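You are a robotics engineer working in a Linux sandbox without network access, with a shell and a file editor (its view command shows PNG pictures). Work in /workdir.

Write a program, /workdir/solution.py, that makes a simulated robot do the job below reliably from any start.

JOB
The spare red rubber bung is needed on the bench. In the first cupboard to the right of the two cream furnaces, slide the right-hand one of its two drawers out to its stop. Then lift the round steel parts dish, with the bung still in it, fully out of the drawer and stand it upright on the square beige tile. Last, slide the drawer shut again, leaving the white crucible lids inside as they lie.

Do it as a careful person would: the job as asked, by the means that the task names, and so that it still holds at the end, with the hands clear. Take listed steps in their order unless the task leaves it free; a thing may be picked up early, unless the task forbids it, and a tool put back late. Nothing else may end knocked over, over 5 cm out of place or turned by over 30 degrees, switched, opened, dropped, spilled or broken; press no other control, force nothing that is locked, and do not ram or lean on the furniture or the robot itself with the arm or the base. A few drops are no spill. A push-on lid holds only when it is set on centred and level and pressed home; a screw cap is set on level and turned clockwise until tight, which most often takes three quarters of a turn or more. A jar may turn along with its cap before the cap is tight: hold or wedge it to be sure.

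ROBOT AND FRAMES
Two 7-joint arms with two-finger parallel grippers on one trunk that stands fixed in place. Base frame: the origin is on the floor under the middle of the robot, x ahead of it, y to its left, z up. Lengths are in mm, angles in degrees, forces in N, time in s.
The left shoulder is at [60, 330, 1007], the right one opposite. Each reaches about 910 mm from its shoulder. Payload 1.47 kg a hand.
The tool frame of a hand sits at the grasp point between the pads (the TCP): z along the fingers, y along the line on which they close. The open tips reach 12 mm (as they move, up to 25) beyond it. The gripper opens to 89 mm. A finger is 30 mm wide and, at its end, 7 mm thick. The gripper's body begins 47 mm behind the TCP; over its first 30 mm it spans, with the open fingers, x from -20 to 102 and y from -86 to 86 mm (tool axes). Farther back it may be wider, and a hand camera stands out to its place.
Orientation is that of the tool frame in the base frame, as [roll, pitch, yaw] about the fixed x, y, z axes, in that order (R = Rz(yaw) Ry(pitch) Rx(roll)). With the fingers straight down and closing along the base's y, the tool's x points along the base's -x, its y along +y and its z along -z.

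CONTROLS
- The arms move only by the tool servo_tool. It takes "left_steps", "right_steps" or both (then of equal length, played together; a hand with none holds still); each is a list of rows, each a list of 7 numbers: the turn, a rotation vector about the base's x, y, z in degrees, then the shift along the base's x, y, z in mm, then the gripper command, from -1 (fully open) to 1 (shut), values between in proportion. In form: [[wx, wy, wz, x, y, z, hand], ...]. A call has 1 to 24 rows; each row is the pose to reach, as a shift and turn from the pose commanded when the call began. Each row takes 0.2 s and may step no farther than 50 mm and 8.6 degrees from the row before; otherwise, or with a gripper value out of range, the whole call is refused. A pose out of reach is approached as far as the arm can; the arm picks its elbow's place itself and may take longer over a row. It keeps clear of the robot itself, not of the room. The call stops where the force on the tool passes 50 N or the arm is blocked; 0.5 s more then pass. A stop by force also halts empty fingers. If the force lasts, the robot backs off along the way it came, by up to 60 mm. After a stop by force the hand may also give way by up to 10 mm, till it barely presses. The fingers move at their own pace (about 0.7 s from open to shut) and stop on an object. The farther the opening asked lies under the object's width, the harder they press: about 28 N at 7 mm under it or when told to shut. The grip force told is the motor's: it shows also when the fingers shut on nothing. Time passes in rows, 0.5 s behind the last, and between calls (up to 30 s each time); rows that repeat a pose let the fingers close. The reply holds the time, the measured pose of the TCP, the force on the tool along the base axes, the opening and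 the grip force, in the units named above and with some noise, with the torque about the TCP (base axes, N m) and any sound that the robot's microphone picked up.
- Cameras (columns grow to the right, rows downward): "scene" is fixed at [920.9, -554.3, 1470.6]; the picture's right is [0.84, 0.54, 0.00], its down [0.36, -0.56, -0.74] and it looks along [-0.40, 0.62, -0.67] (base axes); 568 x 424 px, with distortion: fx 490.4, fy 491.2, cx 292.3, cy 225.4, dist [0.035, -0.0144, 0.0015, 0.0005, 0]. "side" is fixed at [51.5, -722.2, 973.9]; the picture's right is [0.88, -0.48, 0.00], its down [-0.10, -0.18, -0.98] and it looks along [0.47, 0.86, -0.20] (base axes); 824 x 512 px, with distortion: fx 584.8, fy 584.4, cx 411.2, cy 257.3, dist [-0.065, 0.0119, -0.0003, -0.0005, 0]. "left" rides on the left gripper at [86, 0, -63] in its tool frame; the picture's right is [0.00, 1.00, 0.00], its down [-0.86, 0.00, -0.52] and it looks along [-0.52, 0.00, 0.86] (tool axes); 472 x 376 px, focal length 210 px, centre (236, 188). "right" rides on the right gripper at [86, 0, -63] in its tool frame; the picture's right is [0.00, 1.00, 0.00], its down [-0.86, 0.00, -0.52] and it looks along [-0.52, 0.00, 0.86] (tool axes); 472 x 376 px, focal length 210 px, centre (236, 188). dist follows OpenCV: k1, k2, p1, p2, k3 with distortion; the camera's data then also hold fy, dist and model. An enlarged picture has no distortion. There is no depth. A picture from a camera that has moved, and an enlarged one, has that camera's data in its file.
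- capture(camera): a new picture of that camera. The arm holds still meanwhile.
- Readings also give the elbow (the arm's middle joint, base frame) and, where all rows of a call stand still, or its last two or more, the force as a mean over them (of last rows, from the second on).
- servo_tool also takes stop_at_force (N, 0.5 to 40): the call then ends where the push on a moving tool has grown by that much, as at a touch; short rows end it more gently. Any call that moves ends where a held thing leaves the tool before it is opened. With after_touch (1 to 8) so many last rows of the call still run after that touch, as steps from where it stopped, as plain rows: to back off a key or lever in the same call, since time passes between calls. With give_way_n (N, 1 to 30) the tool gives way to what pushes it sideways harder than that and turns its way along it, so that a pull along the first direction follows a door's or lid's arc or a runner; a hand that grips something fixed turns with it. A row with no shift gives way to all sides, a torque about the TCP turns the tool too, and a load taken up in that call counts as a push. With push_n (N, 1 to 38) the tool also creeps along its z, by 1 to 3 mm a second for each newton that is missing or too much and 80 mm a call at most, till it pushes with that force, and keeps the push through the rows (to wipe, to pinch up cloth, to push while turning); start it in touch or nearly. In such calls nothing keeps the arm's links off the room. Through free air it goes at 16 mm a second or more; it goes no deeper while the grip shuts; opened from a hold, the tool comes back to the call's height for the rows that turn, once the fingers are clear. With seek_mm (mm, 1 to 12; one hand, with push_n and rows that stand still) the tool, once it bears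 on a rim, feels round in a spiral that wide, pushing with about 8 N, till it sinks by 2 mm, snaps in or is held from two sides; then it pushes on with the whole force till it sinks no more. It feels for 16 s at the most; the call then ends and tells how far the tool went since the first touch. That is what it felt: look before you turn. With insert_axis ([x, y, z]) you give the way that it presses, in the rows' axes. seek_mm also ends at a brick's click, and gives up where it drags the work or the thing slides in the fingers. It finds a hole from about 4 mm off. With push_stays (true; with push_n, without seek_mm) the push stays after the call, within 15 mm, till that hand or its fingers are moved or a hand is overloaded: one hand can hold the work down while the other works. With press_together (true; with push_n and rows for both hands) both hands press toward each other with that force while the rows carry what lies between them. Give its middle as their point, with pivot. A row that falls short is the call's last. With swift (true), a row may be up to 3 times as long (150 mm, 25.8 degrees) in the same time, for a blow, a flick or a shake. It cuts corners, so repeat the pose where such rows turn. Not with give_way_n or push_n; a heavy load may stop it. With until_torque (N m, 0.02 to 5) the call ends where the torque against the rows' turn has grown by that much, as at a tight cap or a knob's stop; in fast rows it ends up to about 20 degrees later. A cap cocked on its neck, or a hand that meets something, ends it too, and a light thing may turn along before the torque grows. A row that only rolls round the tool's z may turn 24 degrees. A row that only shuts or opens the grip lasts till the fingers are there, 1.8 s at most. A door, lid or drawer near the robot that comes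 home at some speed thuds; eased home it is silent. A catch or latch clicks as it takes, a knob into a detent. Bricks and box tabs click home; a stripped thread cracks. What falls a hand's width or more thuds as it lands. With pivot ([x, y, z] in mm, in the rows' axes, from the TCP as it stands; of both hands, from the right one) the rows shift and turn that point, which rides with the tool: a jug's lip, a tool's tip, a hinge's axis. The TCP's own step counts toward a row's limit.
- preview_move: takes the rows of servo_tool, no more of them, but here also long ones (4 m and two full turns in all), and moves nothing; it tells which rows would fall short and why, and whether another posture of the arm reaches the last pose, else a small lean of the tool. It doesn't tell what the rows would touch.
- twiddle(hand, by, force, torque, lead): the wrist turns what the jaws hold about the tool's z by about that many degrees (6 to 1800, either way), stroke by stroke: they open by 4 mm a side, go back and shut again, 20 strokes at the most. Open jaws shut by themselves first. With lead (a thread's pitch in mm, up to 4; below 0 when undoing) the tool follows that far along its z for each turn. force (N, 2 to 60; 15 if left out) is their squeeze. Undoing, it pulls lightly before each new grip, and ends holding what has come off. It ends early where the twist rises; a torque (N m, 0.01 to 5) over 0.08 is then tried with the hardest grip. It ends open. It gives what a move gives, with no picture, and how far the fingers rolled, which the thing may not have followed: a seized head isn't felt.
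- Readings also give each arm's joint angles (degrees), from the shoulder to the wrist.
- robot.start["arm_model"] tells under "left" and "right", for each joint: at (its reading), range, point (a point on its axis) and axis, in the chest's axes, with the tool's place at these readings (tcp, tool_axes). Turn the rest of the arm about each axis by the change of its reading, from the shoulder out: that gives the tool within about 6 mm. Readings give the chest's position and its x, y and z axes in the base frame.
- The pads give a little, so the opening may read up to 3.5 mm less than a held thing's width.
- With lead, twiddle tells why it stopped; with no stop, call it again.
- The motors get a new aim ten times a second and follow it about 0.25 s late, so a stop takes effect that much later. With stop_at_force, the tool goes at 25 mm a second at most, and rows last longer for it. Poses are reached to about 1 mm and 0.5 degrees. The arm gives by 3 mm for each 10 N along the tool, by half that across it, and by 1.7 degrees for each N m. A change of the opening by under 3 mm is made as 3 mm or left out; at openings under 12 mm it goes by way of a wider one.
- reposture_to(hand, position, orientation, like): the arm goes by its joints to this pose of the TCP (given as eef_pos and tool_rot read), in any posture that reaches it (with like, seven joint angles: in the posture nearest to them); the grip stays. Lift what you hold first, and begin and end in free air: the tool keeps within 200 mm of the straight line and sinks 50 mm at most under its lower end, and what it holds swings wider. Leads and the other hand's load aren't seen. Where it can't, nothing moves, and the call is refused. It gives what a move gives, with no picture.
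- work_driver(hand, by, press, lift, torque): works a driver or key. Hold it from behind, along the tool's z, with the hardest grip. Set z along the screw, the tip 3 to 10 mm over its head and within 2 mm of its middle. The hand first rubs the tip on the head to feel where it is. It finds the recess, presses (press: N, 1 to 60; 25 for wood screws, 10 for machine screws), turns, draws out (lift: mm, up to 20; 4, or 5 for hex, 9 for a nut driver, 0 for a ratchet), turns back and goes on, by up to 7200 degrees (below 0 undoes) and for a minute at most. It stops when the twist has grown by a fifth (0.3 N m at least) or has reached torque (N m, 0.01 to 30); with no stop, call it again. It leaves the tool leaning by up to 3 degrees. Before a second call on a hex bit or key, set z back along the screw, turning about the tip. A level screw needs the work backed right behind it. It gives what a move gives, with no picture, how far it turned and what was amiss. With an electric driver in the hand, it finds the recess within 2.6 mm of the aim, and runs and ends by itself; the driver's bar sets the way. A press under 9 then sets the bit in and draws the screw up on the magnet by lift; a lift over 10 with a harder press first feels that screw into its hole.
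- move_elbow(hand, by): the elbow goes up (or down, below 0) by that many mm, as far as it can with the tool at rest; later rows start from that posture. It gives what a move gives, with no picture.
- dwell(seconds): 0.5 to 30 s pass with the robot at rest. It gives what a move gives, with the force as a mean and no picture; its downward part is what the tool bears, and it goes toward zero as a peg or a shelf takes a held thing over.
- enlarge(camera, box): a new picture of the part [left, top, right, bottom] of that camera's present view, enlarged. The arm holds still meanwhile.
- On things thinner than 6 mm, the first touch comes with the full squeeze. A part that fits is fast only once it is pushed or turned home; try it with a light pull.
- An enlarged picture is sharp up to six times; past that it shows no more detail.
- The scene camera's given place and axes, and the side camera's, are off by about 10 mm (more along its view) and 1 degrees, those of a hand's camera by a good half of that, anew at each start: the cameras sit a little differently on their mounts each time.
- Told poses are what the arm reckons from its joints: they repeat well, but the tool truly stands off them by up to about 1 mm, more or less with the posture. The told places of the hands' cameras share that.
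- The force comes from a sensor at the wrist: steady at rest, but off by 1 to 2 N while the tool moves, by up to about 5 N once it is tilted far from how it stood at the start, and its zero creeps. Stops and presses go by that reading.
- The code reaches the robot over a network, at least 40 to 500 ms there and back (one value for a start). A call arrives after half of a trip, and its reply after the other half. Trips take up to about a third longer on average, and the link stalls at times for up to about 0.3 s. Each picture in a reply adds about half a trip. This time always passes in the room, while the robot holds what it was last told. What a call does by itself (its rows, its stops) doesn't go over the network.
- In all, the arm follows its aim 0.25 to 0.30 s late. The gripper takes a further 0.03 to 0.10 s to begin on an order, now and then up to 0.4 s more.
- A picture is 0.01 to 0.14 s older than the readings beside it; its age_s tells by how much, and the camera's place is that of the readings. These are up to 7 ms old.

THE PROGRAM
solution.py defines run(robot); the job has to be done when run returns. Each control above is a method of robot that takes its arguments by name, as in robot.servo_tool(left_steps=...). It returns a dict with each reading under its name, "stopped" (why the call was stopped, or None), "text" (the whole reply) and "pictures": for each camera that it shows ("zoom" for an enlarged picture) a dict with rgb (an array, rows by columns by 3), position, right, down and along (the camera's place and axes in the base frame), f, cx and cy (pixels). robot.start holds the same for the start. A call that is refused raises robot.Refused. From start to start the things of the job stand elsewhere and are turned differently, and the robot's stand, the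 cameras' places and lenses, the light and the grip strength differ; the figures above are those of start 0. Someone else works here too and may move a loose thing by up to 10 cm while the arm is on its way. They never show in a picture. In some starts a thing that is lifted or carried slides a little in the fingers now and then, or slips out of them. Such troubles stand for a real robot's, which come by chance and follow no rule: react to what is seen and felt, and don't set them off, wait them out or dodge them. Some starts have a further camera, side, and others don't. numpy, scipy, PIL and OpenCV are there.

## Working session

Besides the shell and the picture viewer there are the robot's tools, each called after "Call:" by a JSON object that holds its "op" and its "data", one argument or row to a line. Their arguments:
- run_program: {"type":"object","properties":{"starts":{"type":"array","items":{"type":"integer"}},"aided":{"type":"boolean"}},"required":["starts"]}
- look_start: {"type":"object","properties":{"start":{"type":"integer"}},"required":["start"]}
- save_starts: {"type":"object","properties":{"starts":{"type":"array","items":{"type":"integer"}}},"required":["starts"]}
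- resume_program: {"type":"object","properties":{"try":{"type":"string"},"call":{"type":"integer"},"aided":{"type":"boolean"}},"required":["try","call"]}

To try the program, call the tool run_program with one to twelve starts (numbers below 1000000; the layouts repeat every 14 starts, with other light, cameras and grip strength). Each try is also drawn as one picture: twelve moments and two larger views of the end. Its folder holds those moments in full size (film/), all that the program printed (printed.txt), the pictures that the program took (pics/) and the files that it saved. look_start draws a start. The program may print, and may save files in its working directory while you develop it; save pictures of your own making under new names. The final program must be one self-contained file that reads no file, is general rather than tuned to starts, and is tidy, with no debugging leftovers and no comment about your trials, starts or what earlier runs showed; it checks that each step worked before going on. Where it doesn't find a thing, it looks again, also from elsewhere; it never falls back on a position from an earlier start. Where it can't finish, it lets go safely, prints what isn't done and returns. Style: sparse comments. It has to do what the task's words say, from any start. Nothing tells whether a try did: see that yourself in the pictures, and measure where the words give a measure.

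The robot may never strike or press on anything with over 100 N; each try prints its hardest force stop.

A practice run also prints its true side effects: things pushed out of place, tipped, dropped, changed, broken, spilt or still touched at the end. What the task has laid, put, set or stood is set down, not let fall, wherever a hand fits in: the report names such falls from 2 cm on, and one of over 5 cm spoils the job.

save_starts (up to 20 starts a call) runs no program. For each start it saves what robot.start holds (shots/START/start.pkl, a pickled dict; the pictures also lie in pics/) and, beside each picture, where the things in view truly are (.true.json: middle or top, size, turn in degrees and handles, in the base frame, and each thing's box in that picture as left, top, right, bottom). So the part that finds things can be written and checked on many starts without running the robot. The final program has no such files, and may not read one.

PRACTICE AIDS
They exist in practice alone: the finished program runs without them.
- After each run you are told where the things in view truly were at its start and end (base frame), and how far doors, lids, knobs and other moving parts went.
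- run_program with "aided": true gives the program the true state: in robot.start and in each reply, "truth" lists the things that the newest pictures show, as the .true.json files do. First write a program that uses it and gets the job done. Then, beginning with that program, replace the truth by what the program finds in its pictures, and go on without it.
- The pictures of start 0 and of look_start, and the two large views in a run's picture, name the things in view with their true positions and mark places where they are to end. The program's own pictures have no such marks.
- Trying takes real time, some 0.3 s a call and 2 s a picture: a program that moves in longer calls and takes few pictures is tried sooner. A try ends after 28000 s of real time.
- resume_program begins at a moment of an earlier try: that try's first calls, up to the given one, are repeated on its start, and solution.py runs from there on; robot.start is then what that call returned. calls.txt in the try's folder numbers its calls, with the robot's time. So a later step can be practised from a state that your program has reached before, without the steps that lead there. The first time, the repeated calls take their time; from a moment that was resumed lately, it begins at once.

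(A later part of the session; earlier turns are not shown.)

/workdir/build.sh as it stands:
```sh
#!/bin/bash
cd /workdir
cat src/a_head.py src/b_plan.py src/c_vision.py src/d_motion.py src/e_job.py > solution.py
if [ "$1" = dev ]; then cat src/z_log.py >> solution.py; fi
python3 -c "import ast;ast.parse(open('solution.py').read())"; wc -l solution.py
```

```bash
cd /workdir && cp solution.py /tmp/sol_before.py && ./build.sh && diff /tmp/sol_before.py solution.py && echo same && wc -l solution.py && ls runs | tail -5 && cat short.sh && cat report.sh
```

```text
1213 solution.py
same
1213 solution.py
023_start3
023_start6
023_start7
023_start8
024_start944445
#!/bin/bash
# the recovery part of a log, without plain moves
sed -n '/DROP/,$p' /workdir/runs/$1/debug.txt | grep -E "PIC|fit_bung|None|approach [0-9]{2}|bring_bung|stop': [34]|Not done|heard|blocked" | sed -E "s/ lens \[[^]]*\] [0-9.]+//; s/\('tile'[^)]*\),? ?//; s/ q \[[^]]*\]//; s/\['view_from', 'views_down_on', //; s/the force on the tool changed/TOUCH/" | sed -E "s/.reach_down., .bring_bung., .restore_bung./near/; s/\.0\b//g; s/[][(),']//g; s/ +/ /g" | cut -c1-120
#!/bin/bash
# unusual events of a batch
for d in /workdir/runs/$1_start*; do
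  echo "$(basename $d): pics $(grep -c PIC $d/debug.txt) plans $(grep PLAN $d/debug.txt | awk '{printf "%s ",$6}') widths $(awk '/dish_routes/{f=1} /aim_at_tile/{if(f&&!g){g=1}} f&&/ w [0-9]\.[0-9] /{for(i=1;i<=NF;i++) if($i=="w") {if(!a)a=$(i+1); b=$(i+1)}} END{print a"->"b}' $d/debug.txt)"
  grep -E "None|heard|stop': (22|36)|stop': (6|4)\}.*changed|-> 0 |left the|blocked|find_handles \(\)" $d/debug.txt | cut -c1-200
done
```

```bash
cd /workdir && sed -n 1,330p solution.py
```

```text
"""Open the drawer, stand the dish with the bung on the tile, shut the drawer.

Lengths are in mm and angles in degrees. The bench frame has its origin under the
handle of the shut drawer and faces into the bench.
"""
import contextlib
import itertools

import cv2
import numpy as np
from scipy import ndimage
from scipy.optimize import least_squares
from scipy.spatial.transform import Rotation

HANDS = ("left", "right")
UP = np.array([0.0, 0.0, 1.0])
FULL_OPENING, BUNG_OPENING = 89.0, 41.0
LENS = np.array([86.0, 0.0, -63.0])
LENS_AXES = np.array([[0.0, 1.0, 0.0], [-0.857, 0.0, -0.515], [-0.515, 0.0, 0.857]])

# Sizes of the furniture and of the things.
BENCH_Z, SLAB_Z, EDGE_N, FURNACE_Z = 788.0, 750.0, 15.0, 878.0
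BAR_Z, BAR_RADIUS, BAR_HALF, BEND = 598.0, 10.5, 64.0, 18.0
FRONT_N, FRONT_THICK, FRONT_TOP, FRONT_HALF = 42.0, 18.0, 676.0, 197.0
FLOOR_Z, WALL_TOP, INNER_HALF, TRAVEL = 537.0, 646.0, 174.0, 360.0
TILE_SIDE, TILE_Z = 150.0, 800.0
DISH_RADIUS, DISH_FOOT, DISH_HEIGHT, DISH_SLOPE, DISH_FLOOR = 42.0, 34.0, 34.0, 13.0, 4.0
BUNG_FOOT, BUNG_CROWN, BUNG_HEIGHT, BUNG_SLOPE = 14.8, 11.8, 26.0, 6.5
PAIR_SPACING = 397.0  # between the handles of one cupboard; it is wider from cupboard to cupboard

# The robot's plate keeps a hand from following the handle all the way, so beyond
# this much the drawer is slid by the top edge of its front.
HANDOVER = 160.0
CARRY_Z, BUNG_CARRY_Z = TILE_Z + 35, TILE_Z + 90
IN_DISH = 25.0  # the bung is no farther than this from the dish's middle
STANDING = 32.0  # let go with less tilt than this, the bung settles on its foot


class Failure(Exception):
    pass


def other_hand(hand):
    return HANDS[hand == "left"]


def unit(v):
    v = np.asarray(v, float)
    return v / np.linalg.norm(v)


def turn(axis, degrees):
    return Rotation.from_rotvec(unit(axis) * degrees, degrees=True).as_matrix()


def heading(degrees):
    return turn(UP, degrees)[:, 0]


def azimuth(v):
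    return np.degrees(np.arctan2(v[1], v[0]))


def tilt_of(v):
    return np.degrees(np.arctan2(np.hypot(v[0], v[1]), v[2]))


def tool_axes(z, y):
    return np.column_stack([np.cross(y, z), y, z])


def gaze(bearing, tilt=0.0):
    """The tool's axes when its camera faces a bearing and the fingers rise toward it by tilt."""
    side = heading(bearing + 90)
    return turn(side, -tilt) @ tool_axes(-UP, side)


def level(point, z):
    return np.array([point[0], point[1], z])


def apart(a, b):
    return float(np.hypot(a[0] - b[0], a[1] - b[1]))


def fingertip(width):
    """How far the fingers reach beyond the TCP at this opening."""
    return 25 - 13 * (width / FULL_OPENING) ** 2.5


def first_found(candidates, what):
    for candidate in candidates:
        if candidate is not None:
            return candidate
    raise Failure(f"{what} wasn't found")


class Frame:
    """A level frame: n along its facing, t to the left of that, z the height over the floor."""

    def __init__(self, origin, facing):
        self.origin = level(origin, 0.0)
        self.facing = facing
        self.axes = turn(UP, facing)
        self.n, self.t = self.axes[:, 0], self.axes[:, 1]

    def at(self, n, t, z):
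        return self.origin + np.stack(np.broadcast_arrays(n, t, z), -1) @ self.axes.T

    def local(self, points):
        return (points - self.origin) @ self.axes


# ---------------------------------------------------------------- arm model

HAND_BALLS = np.array([  # x, y, z, radius in the tool frame; the first two follow the fingers
    [0, 22, -45, 22], [0, -22, -45, 22], [0, 32, -70, 26], [0, -32, -70, 26],
    [0, 22, -112, 38], [0, -22, -112, 38], [0, 0, -160, 42], [0, 0, -205, 42], [0, 0, -247, 46],
    [86, 0, -63, 24], [58, 0, -105, 16], [-55, 0, -105, 36]], float)
ARM_RADII = [85, 95, 70, 62, 55, 58, 52]
ROBOT_BOXES = np.array([
    [[-130, -460, 680], [160, 460, 740]], [[-120, -30, 740], [-70, 30, 1800]],
    [[-90, -90, 0], [90, 90, 680]], [[0, 270, 740], [120, 390, 1010]],
    [[0, -390, 740], [120, -270, 1010]]], float)


def box_distance(points, boxes):
    lo, hi = boxes[:, 0], boxes[:, 1]
    d = np.maximum(lo - points[..., None, :], points[..., None, :] - hi)
    return (np.linalg.norm(np.maximum(d, 0), axis=-1) + np.minimum(d.max(-1), 0)).min(-1)


class Chain:
    """Kinematics of one arm, for many postures at once."""

    def __init__(self, start, hand):
        model = start["arm_model"][hand]
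        chest, axes = np.array(start["chest position"]), np.array(start["chest axes"])
        self.at, self.range = np.array(model["at"]), np.array(model["range"])
        self.points = chest + np.array(model["point"]) @ axes
        self.axes = np.array([unit(a) for a in np.array(model["axis"]) @ axes])
        self.tcp = chest + np.array(model["tcp"]) @ axes
        self.tool = Rotation.from_matrix((np.array(model["tool_axes"]) @ axes).T).as_matrix()
        self.shoulder = self.points[0]

    def forward(self, q):
        rot, shift = np.tile(np.eye(3), (len(q), 1, 1)), np.zeros((len(q), 3))
        points, axes = [], []
        for j in range(7):
            points.append(rot @ self.points[j] + shift)
            axes.append(rot @ self.axes[j])
            angle = np.radians(q[:, j] - self.at[j])
            rot = rot @ Rotation.from_rotvec(np.outer(angle, self.axes[j])).as_matrix()
            shift = points[-1] - rot @ self.points[j]
        return rot @ self.tcp + shift, rot @ self.tool, np.stack(points, 1), np.stack(axes, 1)

    def step(self, q, position, rot):
        """The least joint motion toward a pose, which is how the servo moves."""
        tcp, tool, points, axes = self.forward(q)
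        twist = Rotation.from_matrix(rot @ tool.transpose(0, 2, 1)).as_rotvec()
        error = np.hstack([(position - tcp) / 1000, twist])
        jac = np.concatenate([np.cross(axes, tcp[:, None] - points) / 1000, axes], 2)
        gram = jac.transpose(0, 2, 1) @ jac + 1e-4 * np.eye(6)
        move = (jac @ np.linalg.solve(gram, error[..., None]))[..., 0]
        return q + np.clip(np.degrees(move), -30, 30)

    def balls(self, q, opening):
        """Centres and radii of balls that cover the arm and the hand."""
        tcp, tool, points, axes = self.forward(q)
        shoulder, elbow, wrist = points[:, 0], points[:, 3], points[:, 4]
        knee = wrist + axes[:, 4] * np.sum((elbow - wrist) * axes[:, 4], 1, keepdims=True)
        arm = [(shoulder + elbow) / 2, elbow, knee, (2 * knee + wrist) / 3,
               (knee + 2 * wrist) / 3, wrist, (wrist + points[:, 6]) / 2]
        local = HAND_BALLS[:, :3].copy()
        local[:2, 1] += [opening / 2, -opening / 2]
        hand = tcp[:, None] + local @ tool.transpose(0, 2, 1)
        return np.concatenate([np.stack(arm, 1), hand], 1), np.r_[ARM_RADII, HAND_BALLS[:, 3]]


class Room:
    """What the arms have to keep clear of."""

    def __init__(self, bench, furnace_t):
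        self.bench, self.furnace_t = bench, furnace_t

    def boxes(self, out):
        far, front, back = 3000.0, FRONT_N - out, FRONT_N + FRONT_THICK - out
        return np.array([
            [[FRONT_N, -far, 0], [far, far, SLAB_Z]],
            [[EDGE_N, -far, SLAB_Z], [far, far, BENCH_Z + 12]],
            [[-BAR_RADIUS, 300, 0], [far, far, BAR_Z + BAR_RADIUS]],
            [[-BAR_RADIUS, -far, 0], [far, -300, BAR_Z + BAR_RADIUS]],
            [[95, self.furnace_t - 10, 0], [far, far, 1600]],
            [[20, self.furnace_t + 20, 0], [far, far, 1200]],
            [[260, -far, 0], [far, -260, 880]],
            [[690, -far, 0], [far, far, far]],
            [[front, -FRONT_HALF, 515], [back, FRONT_HALF, FRONT_TOP]],
            [[front, -INNER_HALF, 515], [far, INNER_HALF, FLOOR_Z + 13]],
            [[front, INNER_HALF, 515], [far, INNER_HALF + 10, WALL_TOP]],
            [[front, -INNER_HALF - 10, 515], [far, -INNER_HALF, WALL_TOP]],
            [[front, -INNER_HALF, 515], [back + 10, INNER_HALF, WALL_TOP]]])

    def clearance(self, centres, radii, out, other):
        room = box_distance(self.bench.local(centres), self.boxes(out)) - radii
        body = box_distance(centres[:, 2:], ROBOT_BOXES) - radii[2:]
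        gaps = np.linalg.norm(centres[:, :, None] - other[0], axis=-1) - other[1]
        arms = gaps.min(-1) - radii - 10
        room[:, len(ARM_RADII):] += 10
        return np.minimum(room.min(1), np.minimum(body.min(1), arms.min(1)))


class Route:
    """A candidate list of poses (position, rotation) for a hand, and the hold that it leads to."""

    def __init__(self, poses, cost=0.0, opening=FULL_OPENING, hold=None):
        self.poses, self.cost, self.opening, self.hold = poses, cost, opening, hold


def rehearse(chain, q0, routes, room, other, outs):
    """The cost of each route (infinite if it fails) when followed from the posture q0.

    outs tells how far the drawer is out at the start and at each pose.
    """
    count, opening = len(routes), max(route.opening for route in routes)
    q, alive = np.tile(q0, (count, 1)), np.arange(count)
    gap, margin, jerk, effort = (np.full(count, v) for v in (1e3, 1e3, 0.0, 0.0))
    least_gap = min(10.0, room.clearance(*chain.balls(q[:1], opening), outs[0], other)[0] - 3)
    first_margin = np.minimum(q0 - chain.range[:, 0], chain.range[:, 1] - q0)
    credit = np.maximum(0, 25 - first_margin)
    for leg in range(len(routes[0].poses)):
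        p1 = np.array([routes[i].poses[leg][0] for i in alive])
        r1 = np.array([routes[i].poses[leg][1] for i in alive])
        qa = q[alive]
        p0, r0 = chain.forward(qa)[:2]
        twist = Rotation.from_matrix(r1 @ r0.transpose(0, 2, 1)).as_rotvec()
        angle = np.degrees(np.linalg.norm(twist, axis=1))
        strides = np.maximum(np.linalg.norm(p1 - p0, axis=1) / 35, angle / 10) // 1 + 1
        steps = int(strides.max())
        for part in np.arange(1, steps + 1) / steps:
            p = p0 + (p1 - p0) * part
            r = Rotation.from_rotvec(twist * part).as_matrix() @ r0
            before, qa = qa, chain.step(chain.step(qa, p, r), p, r)
            out = outs[leg] + (outs[leg + 1] - outs[leg]) * part
            centres, radii = chain.balls(qa, opening)
            gap[alive] = np.minimum(gap[alive], room.clearance(centres, radii, out, other))
            to_limit = np.minimum(qa - chain.range[:, 0], chain.range[:, 1] - qa)
            to_limit[:, 3] = np.minimum(to_limit[:, 3], qa[:, 3] - 22)  # the stretched elbow
            margin[alive] = np.minimum(margin[alive], (to_limit + credit * (leg < 2)).min(1))
            jerk[alive] = np.maximum(jerk[alive], np.abs(qa - before).max(1) * steps / strides)
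            effort[alive] += np.linalg.norm(qa - before, axis=1)
        q[alive] = qa
        reached = (np.linalg.norm(chain.forward(qa)[0] - p1, axis=1) < 2) & (angle < 170)
        alive = alive[reached & (gap[alive] > least_gap) & (margin[alive] > 10) & (jerk[alive] < 45)]
        if not len(alive):
            break
    cost = np.full(count, np.inf)
    twisted = np.maximum(0, np.abs(q[:, [2, 4]]) - [60, 70]).sum(1)
    total = (np.maximum(0, 45 - gap) ** 2 / 30 + np.maximum(0, 30 - margin) ** 2 / 12 + twisted / 2
             + np.maximum(0, jerk - 14) + effort / 60 + [r.cost for r in routes])
    cost[alive] = total[alive]
    return cost


# ---------------------------------------------------------------- seeing

# Least scores (0 to 1) at which an outline counts as seen.
CLEAR_RIM, CLEAR_BUNG, CLEAR_TILE, HALF_HIDDEN_TILE, CLEAR_FINGERS = 0.4, 0.72, 0.48, 0.37, 0.5


def project(view, points):
    d = np.asarray(points, float) - view["position"]
    depth = np.maximum(d @ view["along"], 1e-3)
    return np.stack([view["cx"] + view["f"] * (d @ view["right"]) / depth,
                     view["cy"] + view["f"] * (d @ view["down"]) / depth], -1)


def rays(view, pixels):
    xy = (np.asarray(pixels, float) - [view["cx"], view["cy"]]) / view["f"]
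    d = xy[..., :1] * view["right"] + xy[..., 1:] * view["down"] + view["along"]
    return d / np.linalg.norm(d, axis=-1, keepdims=True)


def on_level(view, pixels, z):
    d = rays(view, pixels)
    return view["position"] + d * (z - view["position"][2]) / np.minimum(d[..., 2:], -1e-3)


def sample(view, image, points):
    """The image's values where these points are seen; NaN outside the picture."""
    uv = project(view, points)
    return ndimage.map_coordinates(image, [uv[..., 1], uv[..., 0]], order=1, cval=np.nan)


def log_colours(view, blur=0.7):
    return np.log(cv2.GaussianBlur(view["rgb"].astype(np.float32), (0, 0), blur) + 8)


def brightness(view, blur=0.7):
    return log_colours(view, blur).mean(-1)


def blobs(mask, least):
    count, labels, stats, _ = cv2.connectedComponentsWithStats(mask.astype(np.uint8))
    order = 1 + np.argsort(-stats[1:, cv2.CC_STAT_AREA])
    return [labels == k for k in order if stats[k, cv2.CC_STAT_AREA] >= least]


def pixels_of(mask):
    return np.argwhere(mask)[:, ::-1].astype(float)


def outline(mask):
    """The points between the pixels of a mask and their neighbours outside it."""
    mask = ndimage.binary_fill_holes(mask)
    return np.vstack([pixels_of(mask[:, 1:] != mask[:, :-1]) + [0.5, 0],
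                      pixels_of(mask[1:] != mask[:-1]) + [0, 0.5]])


def grid(*spans):
    """Every combination of values from -reach to reach, for each (reach, step)."""
    axes = [np.arange(-reach, reach + 1e-6, step) for reach, step in spans]
    return np.stack(np.meshgrid(*axes), -1).reshape(-1, len(spans))


def find_bench(views):
    """The bench, from the line where its dark slab hides the bright fronts and floor."""
    facings, offsets = np.arange(-100, 101, 1.5), np.arange(150, 1000, 6.0)
    along = np.arange(-900, 901, 15.0)
    score = np.zeros((len(facings), len(offsets)))
    for view in views:
```

Call:
{"op": "run_program", "data": {
  "starts": [401,402,403,404,405,406,407]
}}

```text
start 401: the program ran to its end; ended at 163 s after 72 calls; force stops 0; side effects: none; picture: runs/025_start401/film.png
truly, at the start (base frame, mm): right furnace right drawer middle [785.0, 169.0, 576.0], slid to 0.0 (shut 0.0, open 360.0); cooling tile middle [775.0, 334.0, 794.0], turned 58.0 degrees
truly, at the end (base frame, mm): right furnace right drawer middle [785.0, 169.0, 576.0], slid to -0.0 (shut 0.0, open 360.0); steel weighing dish middle [775.0, 336.0, 817.0], turned 120.0 degrees; cooling tile middle [775.0, 334.0, 794.0], turned 58.0 degrees; spare thermocouple middle [616.0, 622.0, 792.0], turned 35.0 degrees; right furnace door middle [133.0, 710.0, 1073.0], turned to 0.0 degrees (shut 0.0, open 110.0)
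truly, parts that move: right furnace right drawer slides from 0 (shut) to 360 (open) mm: 0 at the start, 0 to 360 on the way, -0 at the end; right furnace cupboard right door turns from 0 (shut) to 105 (open) degrees: 0 at the start, 0 to 0 on the way, 0 at the end; right furnace left drawer slides from 0 (shut) to 360 (open) mm: 0 at the start, 0 to 0 on the way, 0 at the end; right furnace door turns from 0 (shut) to 110 (open) degrees: 0 at the start, 0 to 0 on the way, 0 at the end
The dish stands on the tile with the bung in it, and the drawer is shut.

start 402: the program ran to its end; ended at 170 s after 74 calls; force stops 0; side effects: none; picture: runs/025_start402/film.png
truly, at the start (base frame, mm): right furnace right drawer middle [715.0, 240.0, 576.0], slid to 0.0 (shut 0.0, open 360.0); cooling tile middle [701.0, 450.0, 794.0], turned -170.0 degrees
truly, at the end (base frame, mm): right furnace right drawer middle [715.0, 240.0, 576.0], slid to 0.0 (shut 0.0, open 360.0); steel weighing dish middle [702.0, 450.0, 817.0], turned 136.0 degrees; cooling tile middle [701.0, 450.0, 794.0], turned -170.0 degrees; right furnace latch middle [165.0, 615.0, 1066.0], turned to -0.0 degrees (shut 0.0, open 120.0); spare thermocouple middle [545.0, 693.0, 792.0], turned 35.0 degrees; right furnace door middle [63.0, 780.0, 1073.0], turned to 0.0 degrees (shut 0.0, open 110.0); right furnace controller power switch middle [225.0, 741.0, 1367.0], turned to 24.0 degrees (shut 0.0, open 24.0); rubber bung middle [703.0, 449.0, 817.0], turned 132.0 degrees
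truly, parts that move: right furnace right drawer slides from 0 (shut) to 360 (open) mm: 0 at the start, 0 to 360 on the way, 0 at the end; right furnace cupboard right door turns from 0 (shut) to 105 (open) degrees: 0 at the start, 0 to 0 on the way, 0 at the end; right furnace left drawer slides from 0 (shut) to 360 (open) mm: 0 at the start, 0 to 0 on the way, 0 at the end; right furnace latch turns from 0 (shut) to 120 (open) degrees: -0 at the start, -0 to -0 on the way, -0 at the end; right furnace door turns from 0 (shut) to 110 (open) degrees: 0 at the start, 0 to 0 on the way, 0 at the end; right furnace controller power switch turns from 0 (shut) to 24 (open) degrees: 24 at the start, 24 to 24 on the way, 24 at the end
The dish stands on the tile with the bung in it, and the drawer is shut.

start 403: the program ran to its end; ended at 183 s after 75 calls; force stops 0; side effects: none; picture: runs/025_start403/film.png
truly, at the start (base frame, mm): right furnace right drawer middle [825.0, 14.0, 576.0], slid to 0.0 (shut 0.0, open 360.0); cooling tile middle [890.0, 148.0, 794.0], turned -25.0 degrees
truly, at the end (base frame, mm): right furnace right drawer middle [825.0, 14.0, 576.0], slid to -0.0 (shut 0.0, open 360.0); steel weighing dish middle [892.0, 149.0, 817.0], turned 77.0 degrees; cooling tile middle [890.0, 148.0, 794.0], turned -25.0 degrees
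truly, parts that move: right furnace right drawer slides from 0 (shut) to 360 (open) mm: 0 at the start, 0 to 360 on the way, -0 at the end; right furnace cupboard right door turns from 0 (shut) to 105 (open) degrees: 0 at the start, 0 to 0 on the way, 0 at the end; right furnace left drawer slides from 0 (shut) to 360 (open) mm: 0 at the start, 0 to 0 on the way, 0 at the end
The dish stands on the tile with the bung in it, and the drawer is shut.

start 404: the program ran to its end; ended at 144 s after 70 calls; force stops 0; side effects: none; picture: runs/025_start404/film.png
truly, at the start (base frame, mm): right furnace right drawer middle [775.0, 64.0, 576.0], slid to 0.0 (shut 0.0, open 360.0); cooling tile middle [739.0, 183.0, 794.0], turned -67.0 degrees
truly, at the end (base frame, mm): right furnace right drawer middle [775.0, 64.0, 576.0], slid to 0.0 (shut 0.0, open 360.0); steel weighing dish middle [741.0, 188.0, 817.0], turned 72.0 degrees; cooling tile middle [739.0, 183.0, 794.0], turned -67.0 degrees
truly, parts that move: right furnace right drawer slides from 0 (shut) to 360 (open) mm: 0 at the start, 0 to 360 on the way, 0 at the end; right furnace cupboard right door turns from 0 (shut) to 105 (open) degrees: 0 at the start, 0 to 0 on the way, 0 at the end; right furnace left drawer slides from 0 (shut) to 360 (open) mm: 0 at the start, 0 to 0 on the way, 0 at the end
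The dish stands on the tile with the bung in it, and the drawer is shut.

start 405: the program ran to its end; ended at 158 s after 73 calls; force stops 0; side effects: none; picture: runs/025_start405/film.png
truly, at the start (base frame, mm): right furnace right drawer middle [875.0, 64.0, 576.0], slid to 0.0 (shut 0.0, open 360.0); cooling tile middle [909.0, 185.0, 794.0], turned 36.0 degrees; crucible middle [1000.0, -320.0, 809.0], turned -90.0 degrees
truly, at the end (base frame, mm): right furnace right drawer middle [875.0, 64.0, 576.0], slid to 0.0 (shut 0.0, open 360.0); steel weighing dish middle [910.0, 184.0, 817.0], turned 85.0 degrees; cooling tile middle [909.0, 185.0, 794.0], turned 36.0 degrees
truly, parts that move: right furnace right drawer slides from 0 (shut) to 360 (open) mm: 0 at the start, 0 to 360 on the way, 0 at the end; right furnace cupboard right door turns from 0 (shut) to 105 (open) degrees: 0 at the start, 0 to 0 on the way, 0 at the end; right furnace left drawer slides from 0 (shut) to 360 (open) mm: 0 at the start, 0 to 0 on the way, 0 at the end
The dish stands on the tile with the bung in it, and the drawer is shut.

start 406: the program ran to its end; ended at 152 s after 71 calls; force stops 0; side effects: none; picture: runs/025_start406/film.png
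truly, at the start (base frame, mm): right furnace right drawer middle [785.0, 169.0, 576.0], slid to 0.0 (shut 0.0, open 360.0); cooling tile middle [810.0, 414.0, 794.0], turned 13.0 degrees; right furnace latch middle [236.0, 545.0, 1066.0], turned to -0.0 degrees (shut 0.0, open 120.0); spare thermocouple middle [616.0, 622.0, 792.0], turned 35.0 degrees
truly, at the end (base frame, mm): right furnace right drawer middle [785.0, 169.0, 576.0], slid to 0.0 (shut 0.0, open 360.0); steel weighing dish middle [812.0, 418.0, 817.0], turned 158.0 degrees; cooling tile middle [810.0, 414.0, 794.0], turned 13.0 degrees; right furnace latch middle [236.0, 545.0, 1066.0], turned to -0.0 degrees (shut 0.0, open 120.0); spare thermocouple middle [616.0, 622.0, 792.0], turned 35.0 degrees; right furnace door middle [133.0, 710.0, 1073.0], turned to 0.0 degrees (shut 0.0, open 110.0)
truly, parts that move: right furnace right drawer slides from 0 (shut) to 360 (open) mm: 0 at the start, 0 to 360 on the way, 0 at the end; right furnace latch turns from 0 (shut) to 120 (open) degrees: -0 at the start, -0 to -0 on the way, -0 at the end; right furnace cupboard right door turns from 0 (shut) to 105 (open) degrees: 0 at the start, 0 to 0 on the way, 0 at the end; right furnace left drawer slides from 0 (shut) to 360 (open) mm: 0 at the start, 0 to 0 on the way, 0 at the end; right furnace door turns from 0 (shut) to 110 (open) degrees: 0 at the start, 0 to 0 on the way, 0 at the end
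The dish stands on the tile with the bung in it, and the drawer is shut.

start 407: the program ran to its end; ended at 140 s after 70 calls; force stops 0; side effects: none; picture: runs/025_start407/film.png
truly, at the start (base frame, mm): right furnace right drawer middle [785.0, 169.0, 576.0], slid to 0.0 (shut 0.0, open 360.0); cooling tile middle [937.0, 295.0, 794.0], turned 14.0 degrees; right furnace latch middle [236.0, 545.0, 1066.0], turned to -0.0 degrees (shut 0.0, open 120.0)
truly, at the end (base frame, mm): right furnace right drawer middle [785.0, 169.0, 576.0], slid to 0.0 (shut 0.0, open 360.0); steel weighing dish middle [936.0, 297.0, 817.0], turned 140.0 degrees; cooling tile middle [937.0, 295.0, 794.0], turned 14.0 degrees; right furnace latch middle [236.0, 545.0, 1066.0], turned to -0.0 degrees (shut 0.0, open 120.0); spare thermocouple middle [616.0, 622.0, 792.0], turned 35.0 degrees; right furnace door middle [133.0, 710.0, 1073.0], turned to 0.0 degrees (shut 0.0, open 110.0)
truly, parts that move: right furnace right drawer slides from 0 (shut) to 360 (open) mm: 0 at the start, 0 to 360 on the way, 0 at the end; right furnace latch turns from 0 (shut) to 120 (open) degrees: -0 at the start, -0 to -0 on the way, -0 at the end; right furnace cupboard right door turns from 0 (shut) to 105 (open) degrees: 0 at the start, 0 to 0 on the way, 0 at the end; right furnace left drawer slides from 0 (shut) to 360 (open) mm: 0 at the start, 0 to 0 on the way, 0 at the end; right furnace door turns from 0 (shut) to 110 (open) degrees: 0 at the start, 0 to 0 on the way, 0 at the end
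The dish stands on the tile with the bung in it, and the drawer is shut.
```

Call:
{"op": "run_program", "data": {
  "starts": [408,409,410,411,412,413,414]
}}

```text
start 408: the program ran to its end; ended at 160 s after 71 calls; force stops 0; side effects: none; picture: runs/026_start408/film.png
truly, at the start (base frame, mm): right furnace right drawer middle [785.0, 169.0, 576.0], slid to 0.0 (shut 0.0, open 360.0); cooling tile middle [866.0, 369.0, 794.0], turned 114.0 degrees; right furnace latch middle [236.0, 545.0, 1066.0], turned to -0.0 degrees (shut 0.0, open 120.0)
truly, at the end (base frame, mm): right furnace right drawer middle [785.0, 169.0, 576.0], slid to 0.0 (shut 0.0, open 360.0); steel weighing dish middle [870.0, 374.0, 817.0], turned 125.0 degrees; cooling tile middle [866.0, 369.0, 794.0], turned 114.0 degrees; right furnace latch middle [236.0, 545.0, 1066.0], turned to -0.0 degrees (shut 0.0, open 120.0); spare thermocouple middle [616.0, 622.0, 792.0], turned 35.0 degrees; right furnace door middle [133.0, 710.0, 1073.0], turned to 0.0 degrees (shut 0.0, open 110.0)
truly, parts that move: right furnace right drawer slides from 0 (shut) to 360 (open) mm: 0 at the start, 0 to 360 on the way, 0 at the end; right furnace latch turns from 0 (shut) to 120 (open) degrees: -0 at the start, -0 to -0 on the way, -0 at the end; right furnace cupboard right door turns from 0 (shut) to 105 (open) degrees: 0 at the start, 0 to 0 on the way, 0 at the end; right furnace left drawer slides from 0 (shut) to 360 (open) mm: 0 at the start, 0 to 0 on the way, 0 at the end; right furnace door turns from 0 (shut) to 110 (open) degrees: 0 at the start, 0 to 0 on the way, 0 at the end
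The dish stands on the tile with the bung in it, and the drawer is shut.

start 409: the program ran to its end; ended at 168 s after 71 calls; force stops 0; side effects: none; picture: runs/026_start409/film.png
truly, at the start (base frame, mm): right furnace right drawer middle [609.0, 629.0, 576.0], slid to 0.0 (shut 0.0, open 360.0); cooling tile middle [614.0, 768.0, 794.0], turned -111.0 degrees; right furnace latch middle [59.0, 1004.0, 1066.0], turned to -0.0 degrees (shut 0.0, open 120.0); spare thermocouple middle [439.0, 1082.0, 792.0], turned 35.0 degrees
truly, at the end (base frame, mm): right furnace right drawer middle [609.0, 629.0, 576.0], slid to 0.0 (shut 0.0, open 360.0); steel weighing dish middle [613.0, 772.0, 817.0], turned 133.0 degrees; cooling tile middle [614.0, 768.0, 794.0], turned -111.0 degrees; right furnace latch middle [59.0, 1004.0, 1066.0], turned to -0.0 degrees (shut 0.0, open 120.0)
truly, parts that move: right furnace right drawer slides from 0 (shut) to 360 (open) mm: 0 at the start, 0 to 360 on the way, 0 at the end; right furnace latch turns from 0 (shut) to 120 (open) degrees: -0 at the start, -0 to -0 on the way, -0 at the end; right furnace cupboard right door turns from 0 (shut) to 105 (open) degrees: 0 at the start, 0 to 0 on the way, 0 at the end; right furnace left drawer slides from 0 (shut) to 360 (open) mm: 0 at the start, 0 to 0 on the way, 0 at the end
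The dish stands on the tile with the bung in it, and the drawer is shut.

start 410: the program ran to its end; ended at 169 s after 69 calls; force stops 0; side effects: none; picture: runs/026_start410/film.png
truly, at the start (base frame, mm): right furnace right drawer middle [785.0, 169.0, 576.0], slid to 0.0 (shut 0.0, open 360.0); cooling tile middle [919.0, 337.0, 794.0], turned 40.0 degrees; right furnace latch middle [235.0, 545.0, 1066.0], turned to -0.0 degrees (shut 0.0, open 120.0)
truly, at the end (base frame, mm): right furnace right drawer middle [785.0, 169.0, 576.0], slid to -0.0 (shut 0.0, open 360.0); steel weighing dish middle [921.0, 343.0, 817.0], turned 143.0 degrees; cooling tile middle [919.0, 337.0, 794.0], turned 40.0 degrees; right furnace latch middle [235.0, 545.0, 1066.0], turned to -0.0 degrees (shut 0.0, open 120.0); spare thermocouple middle [616.0, 622.0, 792.0], turned 35.0 degrees; right furnace door middle [133.0, 710.0, 1073.0], turned to 0.0 degrees (shut 0.0, open 110.0)
truly, parts that move: right furnace right drawer slides from 0 (shut) to 360 (open) mm: 0 at the start, 0 to 360 on the way, -0 at the end; right furnace latch turns from 0 (shut) to 120 (open) degrees: -0 at the start, -0 to -0 on the way, -0 at the end; right furnace cupboard right door turns from 0 (shut) to 105 (open) degrees: 0 at the start, 0 to 0 on the way, 0 at the end; right furnace left drawer slides from 0 (shut) to 360 (open) mm: 0 at the start, 0 to 0 on the way, 0 at the end; right furnace door turns from 0 (shut) to 110 (open) degrees: 0 at the start, 0 to 0 on the way, 0 at the end
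The dish stands on the tile with the bung in it, and the drawer is shut.

start 411: the program ran to its end; ended at 158 s after 72 calls; force stops 0; side effects: none; picture: runs/026_start411/film.png
truly, at the start (base frame, mm): right furnace right drawer middle [825.0, 64.0, 576.0], slid to 0.0 (shut 0.0, open 360.0); cooling tile middle [743.0, 56.0, 794.0], turned 162.0 degrees
truly, at the end (base frame, mm): right furnace right drawer middle [825.0, 64.0, 576.0], slid to -0.0 (shut 0.0, open 360.0); steel weighing dish middle [746.0, 62.0, 817.0], turned 69.0 degrees; cooling tile middle [743.0, 56.0, 794.0], turned 162.0 degrees
truly, parts that move: right furnace right drawer slides from 0 (shut) to 360 (open) mm: 0 at the start, 0 to 360 on the way, -0 at the end; right furnace cupboard right door turns from 0 (shut) to 105 (open) degrees: 0 at the start, 0 to 0 on the way, 0 at the end; right furnace left drawer slides from 0 (shut) to 360 (open) mm: 0 at the start, 0 to 0 on the way, 0 at the end
The dish stands on the tile with the bung in it, and the drawer is shut.

start 412: the program ran to its end; ended at 160 s after 71 calls; force stops 0; side effects: none; picture: runs/026_start412/film.png
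truly, at the start (base frame, mm): right furnace right drawer middle [629.0, -608.0, 576.0], slid to 0.0 (shut 0.0, open 360.0); cooling tile middle [685.0, -544.0, 794.0], turned -63.0 degrees
truly, at the end (base frame, mm): right furnace right drawer middle [629.0, -608.0, 576.0], slid to -0.0 (shut 0.0, open 360.0); steel weighing dish middle [687.0, -548.0, 817.0], turned 162.0 degrees; cooling tile middle [685.0, -544.0, 794.0], turned -63.0 degrees
truly, parts that move: right furnace right drawer slides from 0 (shut) to 360 (open) mm: 0 at the start, 0 to 360 on the way, -0 at the end; right furnace cupboard right door turns from 0 (shut) to 105 (open) degrees: 0 at the start, 0 to 0 on the way, 0 at the end; right furnace left drawer slides from 0 (shut) to 360 (open) mm: 0 at the start, 0 to 0 on the way, 0 at the end
The dish stands on the tile with the bung in it, and the drawer is shut.

start 413: the program ran to its end; ended at 142 s after 70 calls; force stops 0; side effects: none; picture: runs/026_start413/film.png
truly, at the start (base frame, mm): right furnace right drawer middle [785.0, 169.0, 576.0], slid to 0.0 (shut 0.0, open 360.0); cooling tile middle [885.0, 369.0, 794.0], turned 72.0 degrees; right furnace latch middle [236.0, 545.0, 1066.0], turned to -0.0 degrees (shut 0.0, open 120.0)
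truly, at the end (base frame, mm): right furnace right drawer middle [785.0, 169.0, 576.0], slid to 0.0 (shut 0.0, open 360.0); steel weighing dish middle [884.0, 373.0, 817.0], turned 101.0 degrees; cooling tile middle [885.0, 369.0, 794.0], turned 72.0 degrees; right furnace latch middle [236.0, 545.0, 1066.0], turned to -0.0 degrees (shut 0.0, open 120.0); spare thermocouple middle [616.0, 622.0, 792.0], turned 35.0 degrees; right furnace door middle [133.0, 710.0, 1073.0], turned to 0.0 degrees (shut 0.0, open 110.0)
truly, parts that move: right furnace right drawer slides from 0 (shut) to 360 (open) mm: 0 at the start, 0 to 360 on the way, 0 at the end; right furnace latch turns from 0 (shut) to 120 (open) degrees: -0 at the start, -0 to -0 on the way, -0 at the end; right furnace cupboard right door turns from 0 (shut) to 105 (open) degrees: 0 at the start, 0 to 0 on the way, 0 at the end; right furnace left drawer slides from 0 (shut) to 360 (open) mm: 0 at the start, 0 to 0 on the way, 0 at the end; right furnace door turns from 0 (shut) to 110 (open) degrees: 0 at the start, 0 to 0 on the way, 0 at the end
The dish stands on the tile with the bung in it, and the drawer is shut.

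start 414: the program ran to its end; ended at 156 s after 73 calls; force stops 0; side effects: none; picture: runs/026_start414/film.png
truly, at the start (base frame, mm): right furnace right drawer middle [785.0, 169.0, 576.0], slid to 0.0 (shut 0.0, open 360.0); cooling tile middle [875.0, 286.0, 794.0], turned -101.0 degrees; right furnace latch middle [236.0, 545.0, 1066.0], turned to -0.0 degrees (shut 0.0, open 120.0)
truly, at the end (base frame, mm): right furnace right drawer middle [785.0, 169.0, 576.0], slid to -0.0 (shut 0.0, open 360.0); steel weighing dish middle [876.0, 286.0, 817.0], turned 94.0 degrees; cooling tile middle [875.0, 286.0, 794.0], turned -101.0 degrees; right furnace latch middle [236.0, 545.0, 1066.0], turned to -0.0 degrees (shut 0.0, open 120.0); spare thermocouple middle [616.0, 622.0, 792.0], turned 35.0 degrees; right furnace door middle [133.0, 710.0, 1073.0], turned to 0.0 degrees (shut 0.0, open 110.0)
truly, parts that move: right furnace right drawer slides from 0 (shut) to 360 (open) mm: 0 at the start, 0 to 360 on the way, -0 at the end; right furnace latch turns from 0 (shut) to 120 (open) degrees: -0 at the start, -0 to -0 on the way, -0 at the end; right furnace cupboard right door turns from 0 (shut) to 105 (open) degrees: 0 at the start, 0 to 0 on the way, 0 at the end; right furnace left drawer slides from 0 (shut) to 360 (open) mm: 0 at the start, 0 to 0 on the way, 0 at the end; right furnace door turns from 0 (shut) to 110 (open) degrees: 0 at the start, 0 to 0 on the way, 0 at the end
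The dish stands on the tile with the bung in it, and the drawer is shut.
```

View /workdir/runs/025_start403/film.png

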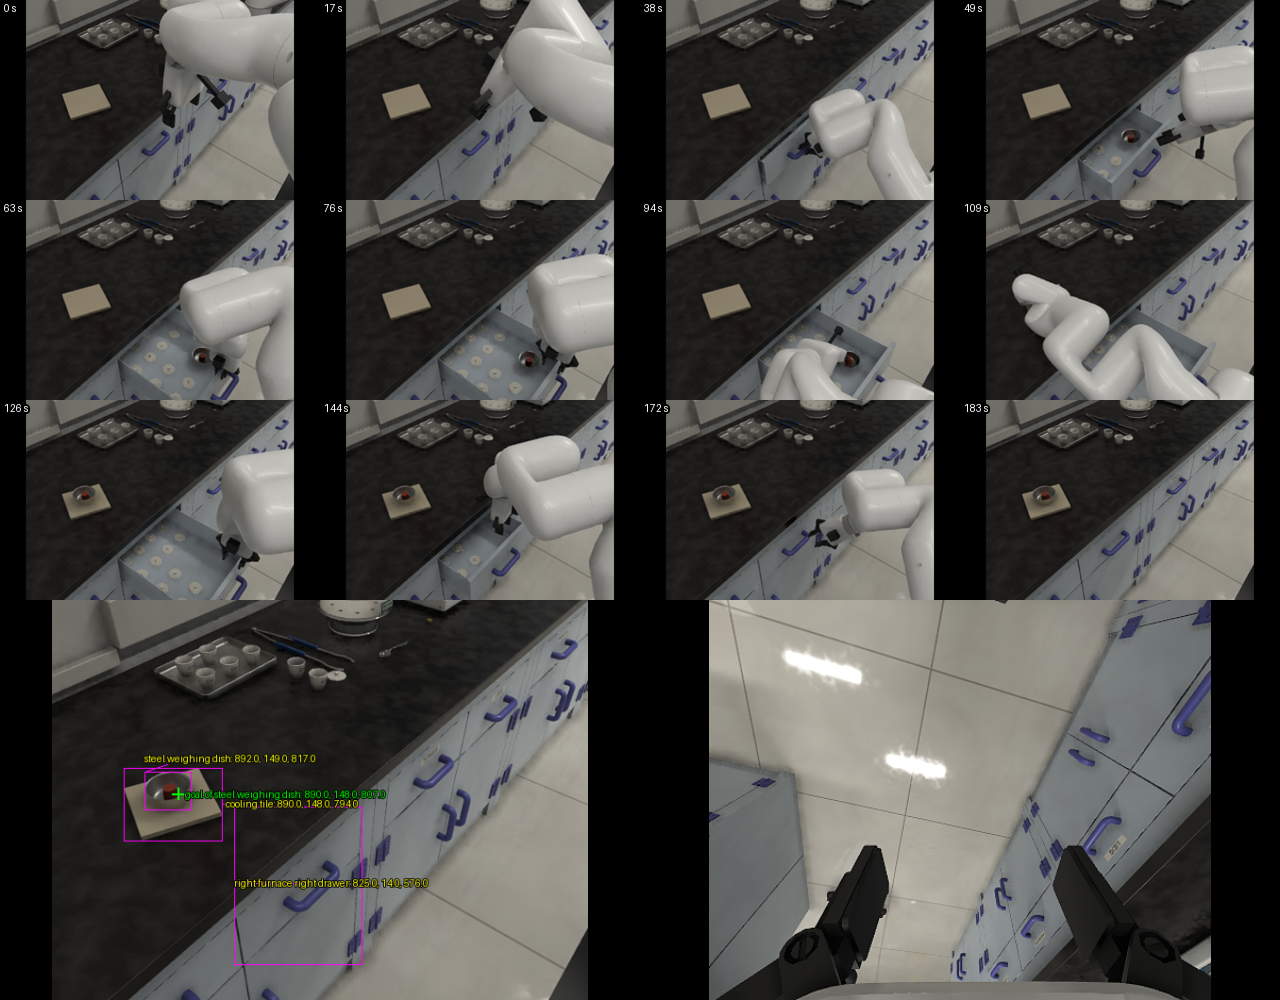

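```bash
cd /workdir && cmp /tmp/sol_before.py solution.py && echo "final build in place"; ls runs/025_start403; head -c 1500 runs/025_start403/calls.txt; echo; for d in runs/025_* runs/026_*; do echo "$d: $(cat $d/printed.txt | tr '\n' '|' | cut -c1-200)"; done
```

```text
final build in place
calls.txt
film
film.png
pics
printed.txt
solution.py
1 3.7 s servo_tool
2 6.4 s servo_tool
3 6.8 s capture
4 9.7 s servo_tool
5 10.0 s capture
6 16.7 s servo_tool
7 20.4 s servo_tool
8 24.2 s servo_tool
9 27.6 s servo_tool
10 27.9 s capture
11 29.5 s servo_tool
12 32.2 s servo_tool
13 33.8 s servo_tool
14 37.9 s servo_tool
15 41.6 s servo_tool
16 44.0 s servo_tool
17 45.5 s servo_tool
18 49.4 s servo_tool
19 52.9 s servo_tool
20 54.2 s servo_tool
21 56.7 s servo_tool
22 58.2 s servo_tool
23 62.7 s servo_tool
24 66.4 s servo_tool
25 70.1 s servo_tool
26 72.6 s servo_tool
27 74.2 s servo_tool
28 76.0 s servo_tool
29 77.6 s servo_tool
30 79.9 s servo_tool
31 80.3 s capture
32 83.4 s servo_tool
33 85.5 s servo_tool
34 88.2 s servo_tool
35 88.5 s capture
36 89.8 s servo_tool
37 92.6 s servo_tool
38 94.1 s servo_tool
39 95.6 s servo_tool
40 98.5 s servo_tool
41 102.8 s servo_tool
42 103.1 s capture
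43 104.7 s servo_tool
44 108.8 s servo_tool
45 110.7 s servo_tool
46 113.0 s servo_tool
47 114.4 s servo_tool
48 116.3 s servo_tool
49 117.7 s servo_tool
50 119.9 s servo_tool
51 120.2 s capture
52 125.7 s servo_tool
53 127.1 s servo_tool
54 129.6 s servo_tool
55 131.1 s servo_tool
56 136.2 s servo_tool
57 138.1 s servo_tool
58 139.8 s servo_tool
59 143.6 s servo_tool
60 147.2 s servo_tool
61 149.1 s servo_tool
62 149.5 s capture
63 151.1 s servo_tool
64 153.8 s servo_tool
65 155.3 s servo_tool
66 159.0 s servo_tool
67 162.5 s servo_tool
68 165.9 s servo_tool
69 167.6 s servo_tool
70 169.2 s servo_tool
71 171.1 s servo_tool
72 171.5 s capt
runs/025_start401: The dish stands on the tile with the bung in it, and the drawer is shut.|
runs/025_start402: The dish stands on the tile with the bung in it, and the drawer is shut.|
runs/025_start403: The dish stands on the tile with the bung in it, and the drawer is shut.|
runs/025_start404: The dish stands on the tile with the bung in it, and the drawer is shut.|
runs/025_start405: The dish stands on the tile with the bung in it, and the drawer is shut.|
runs/025_start406: The dish stands on the tile with the bung in it, and the drawer is shut.|
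runs/025_start407: The dish stands on the tile with the bung in it, and the drawer is shut.|
runs/026_start408: The dish stands on the tile with the bung in it, and the drawer is shut.|
runs/026_start409: The dish stands on the tile with the bung in it, and the drawer is shut.|
runs/026_start410: The dish stands on the tile with the bung in it, and the drawer is shut.|
runs/026_start411: The dish stands on the tile with the bung in it, and the drawer is shut.|
runs/026_start412: The dish stands on the tile with the bung in it, and the drawer is shut.|
runs/026_start413: The dish stands on the tile with the bung in it, and the drawer is shut.|
runs/026_start414: The dish stands on the tile with the bung in it, and the drawer is shut.|
```

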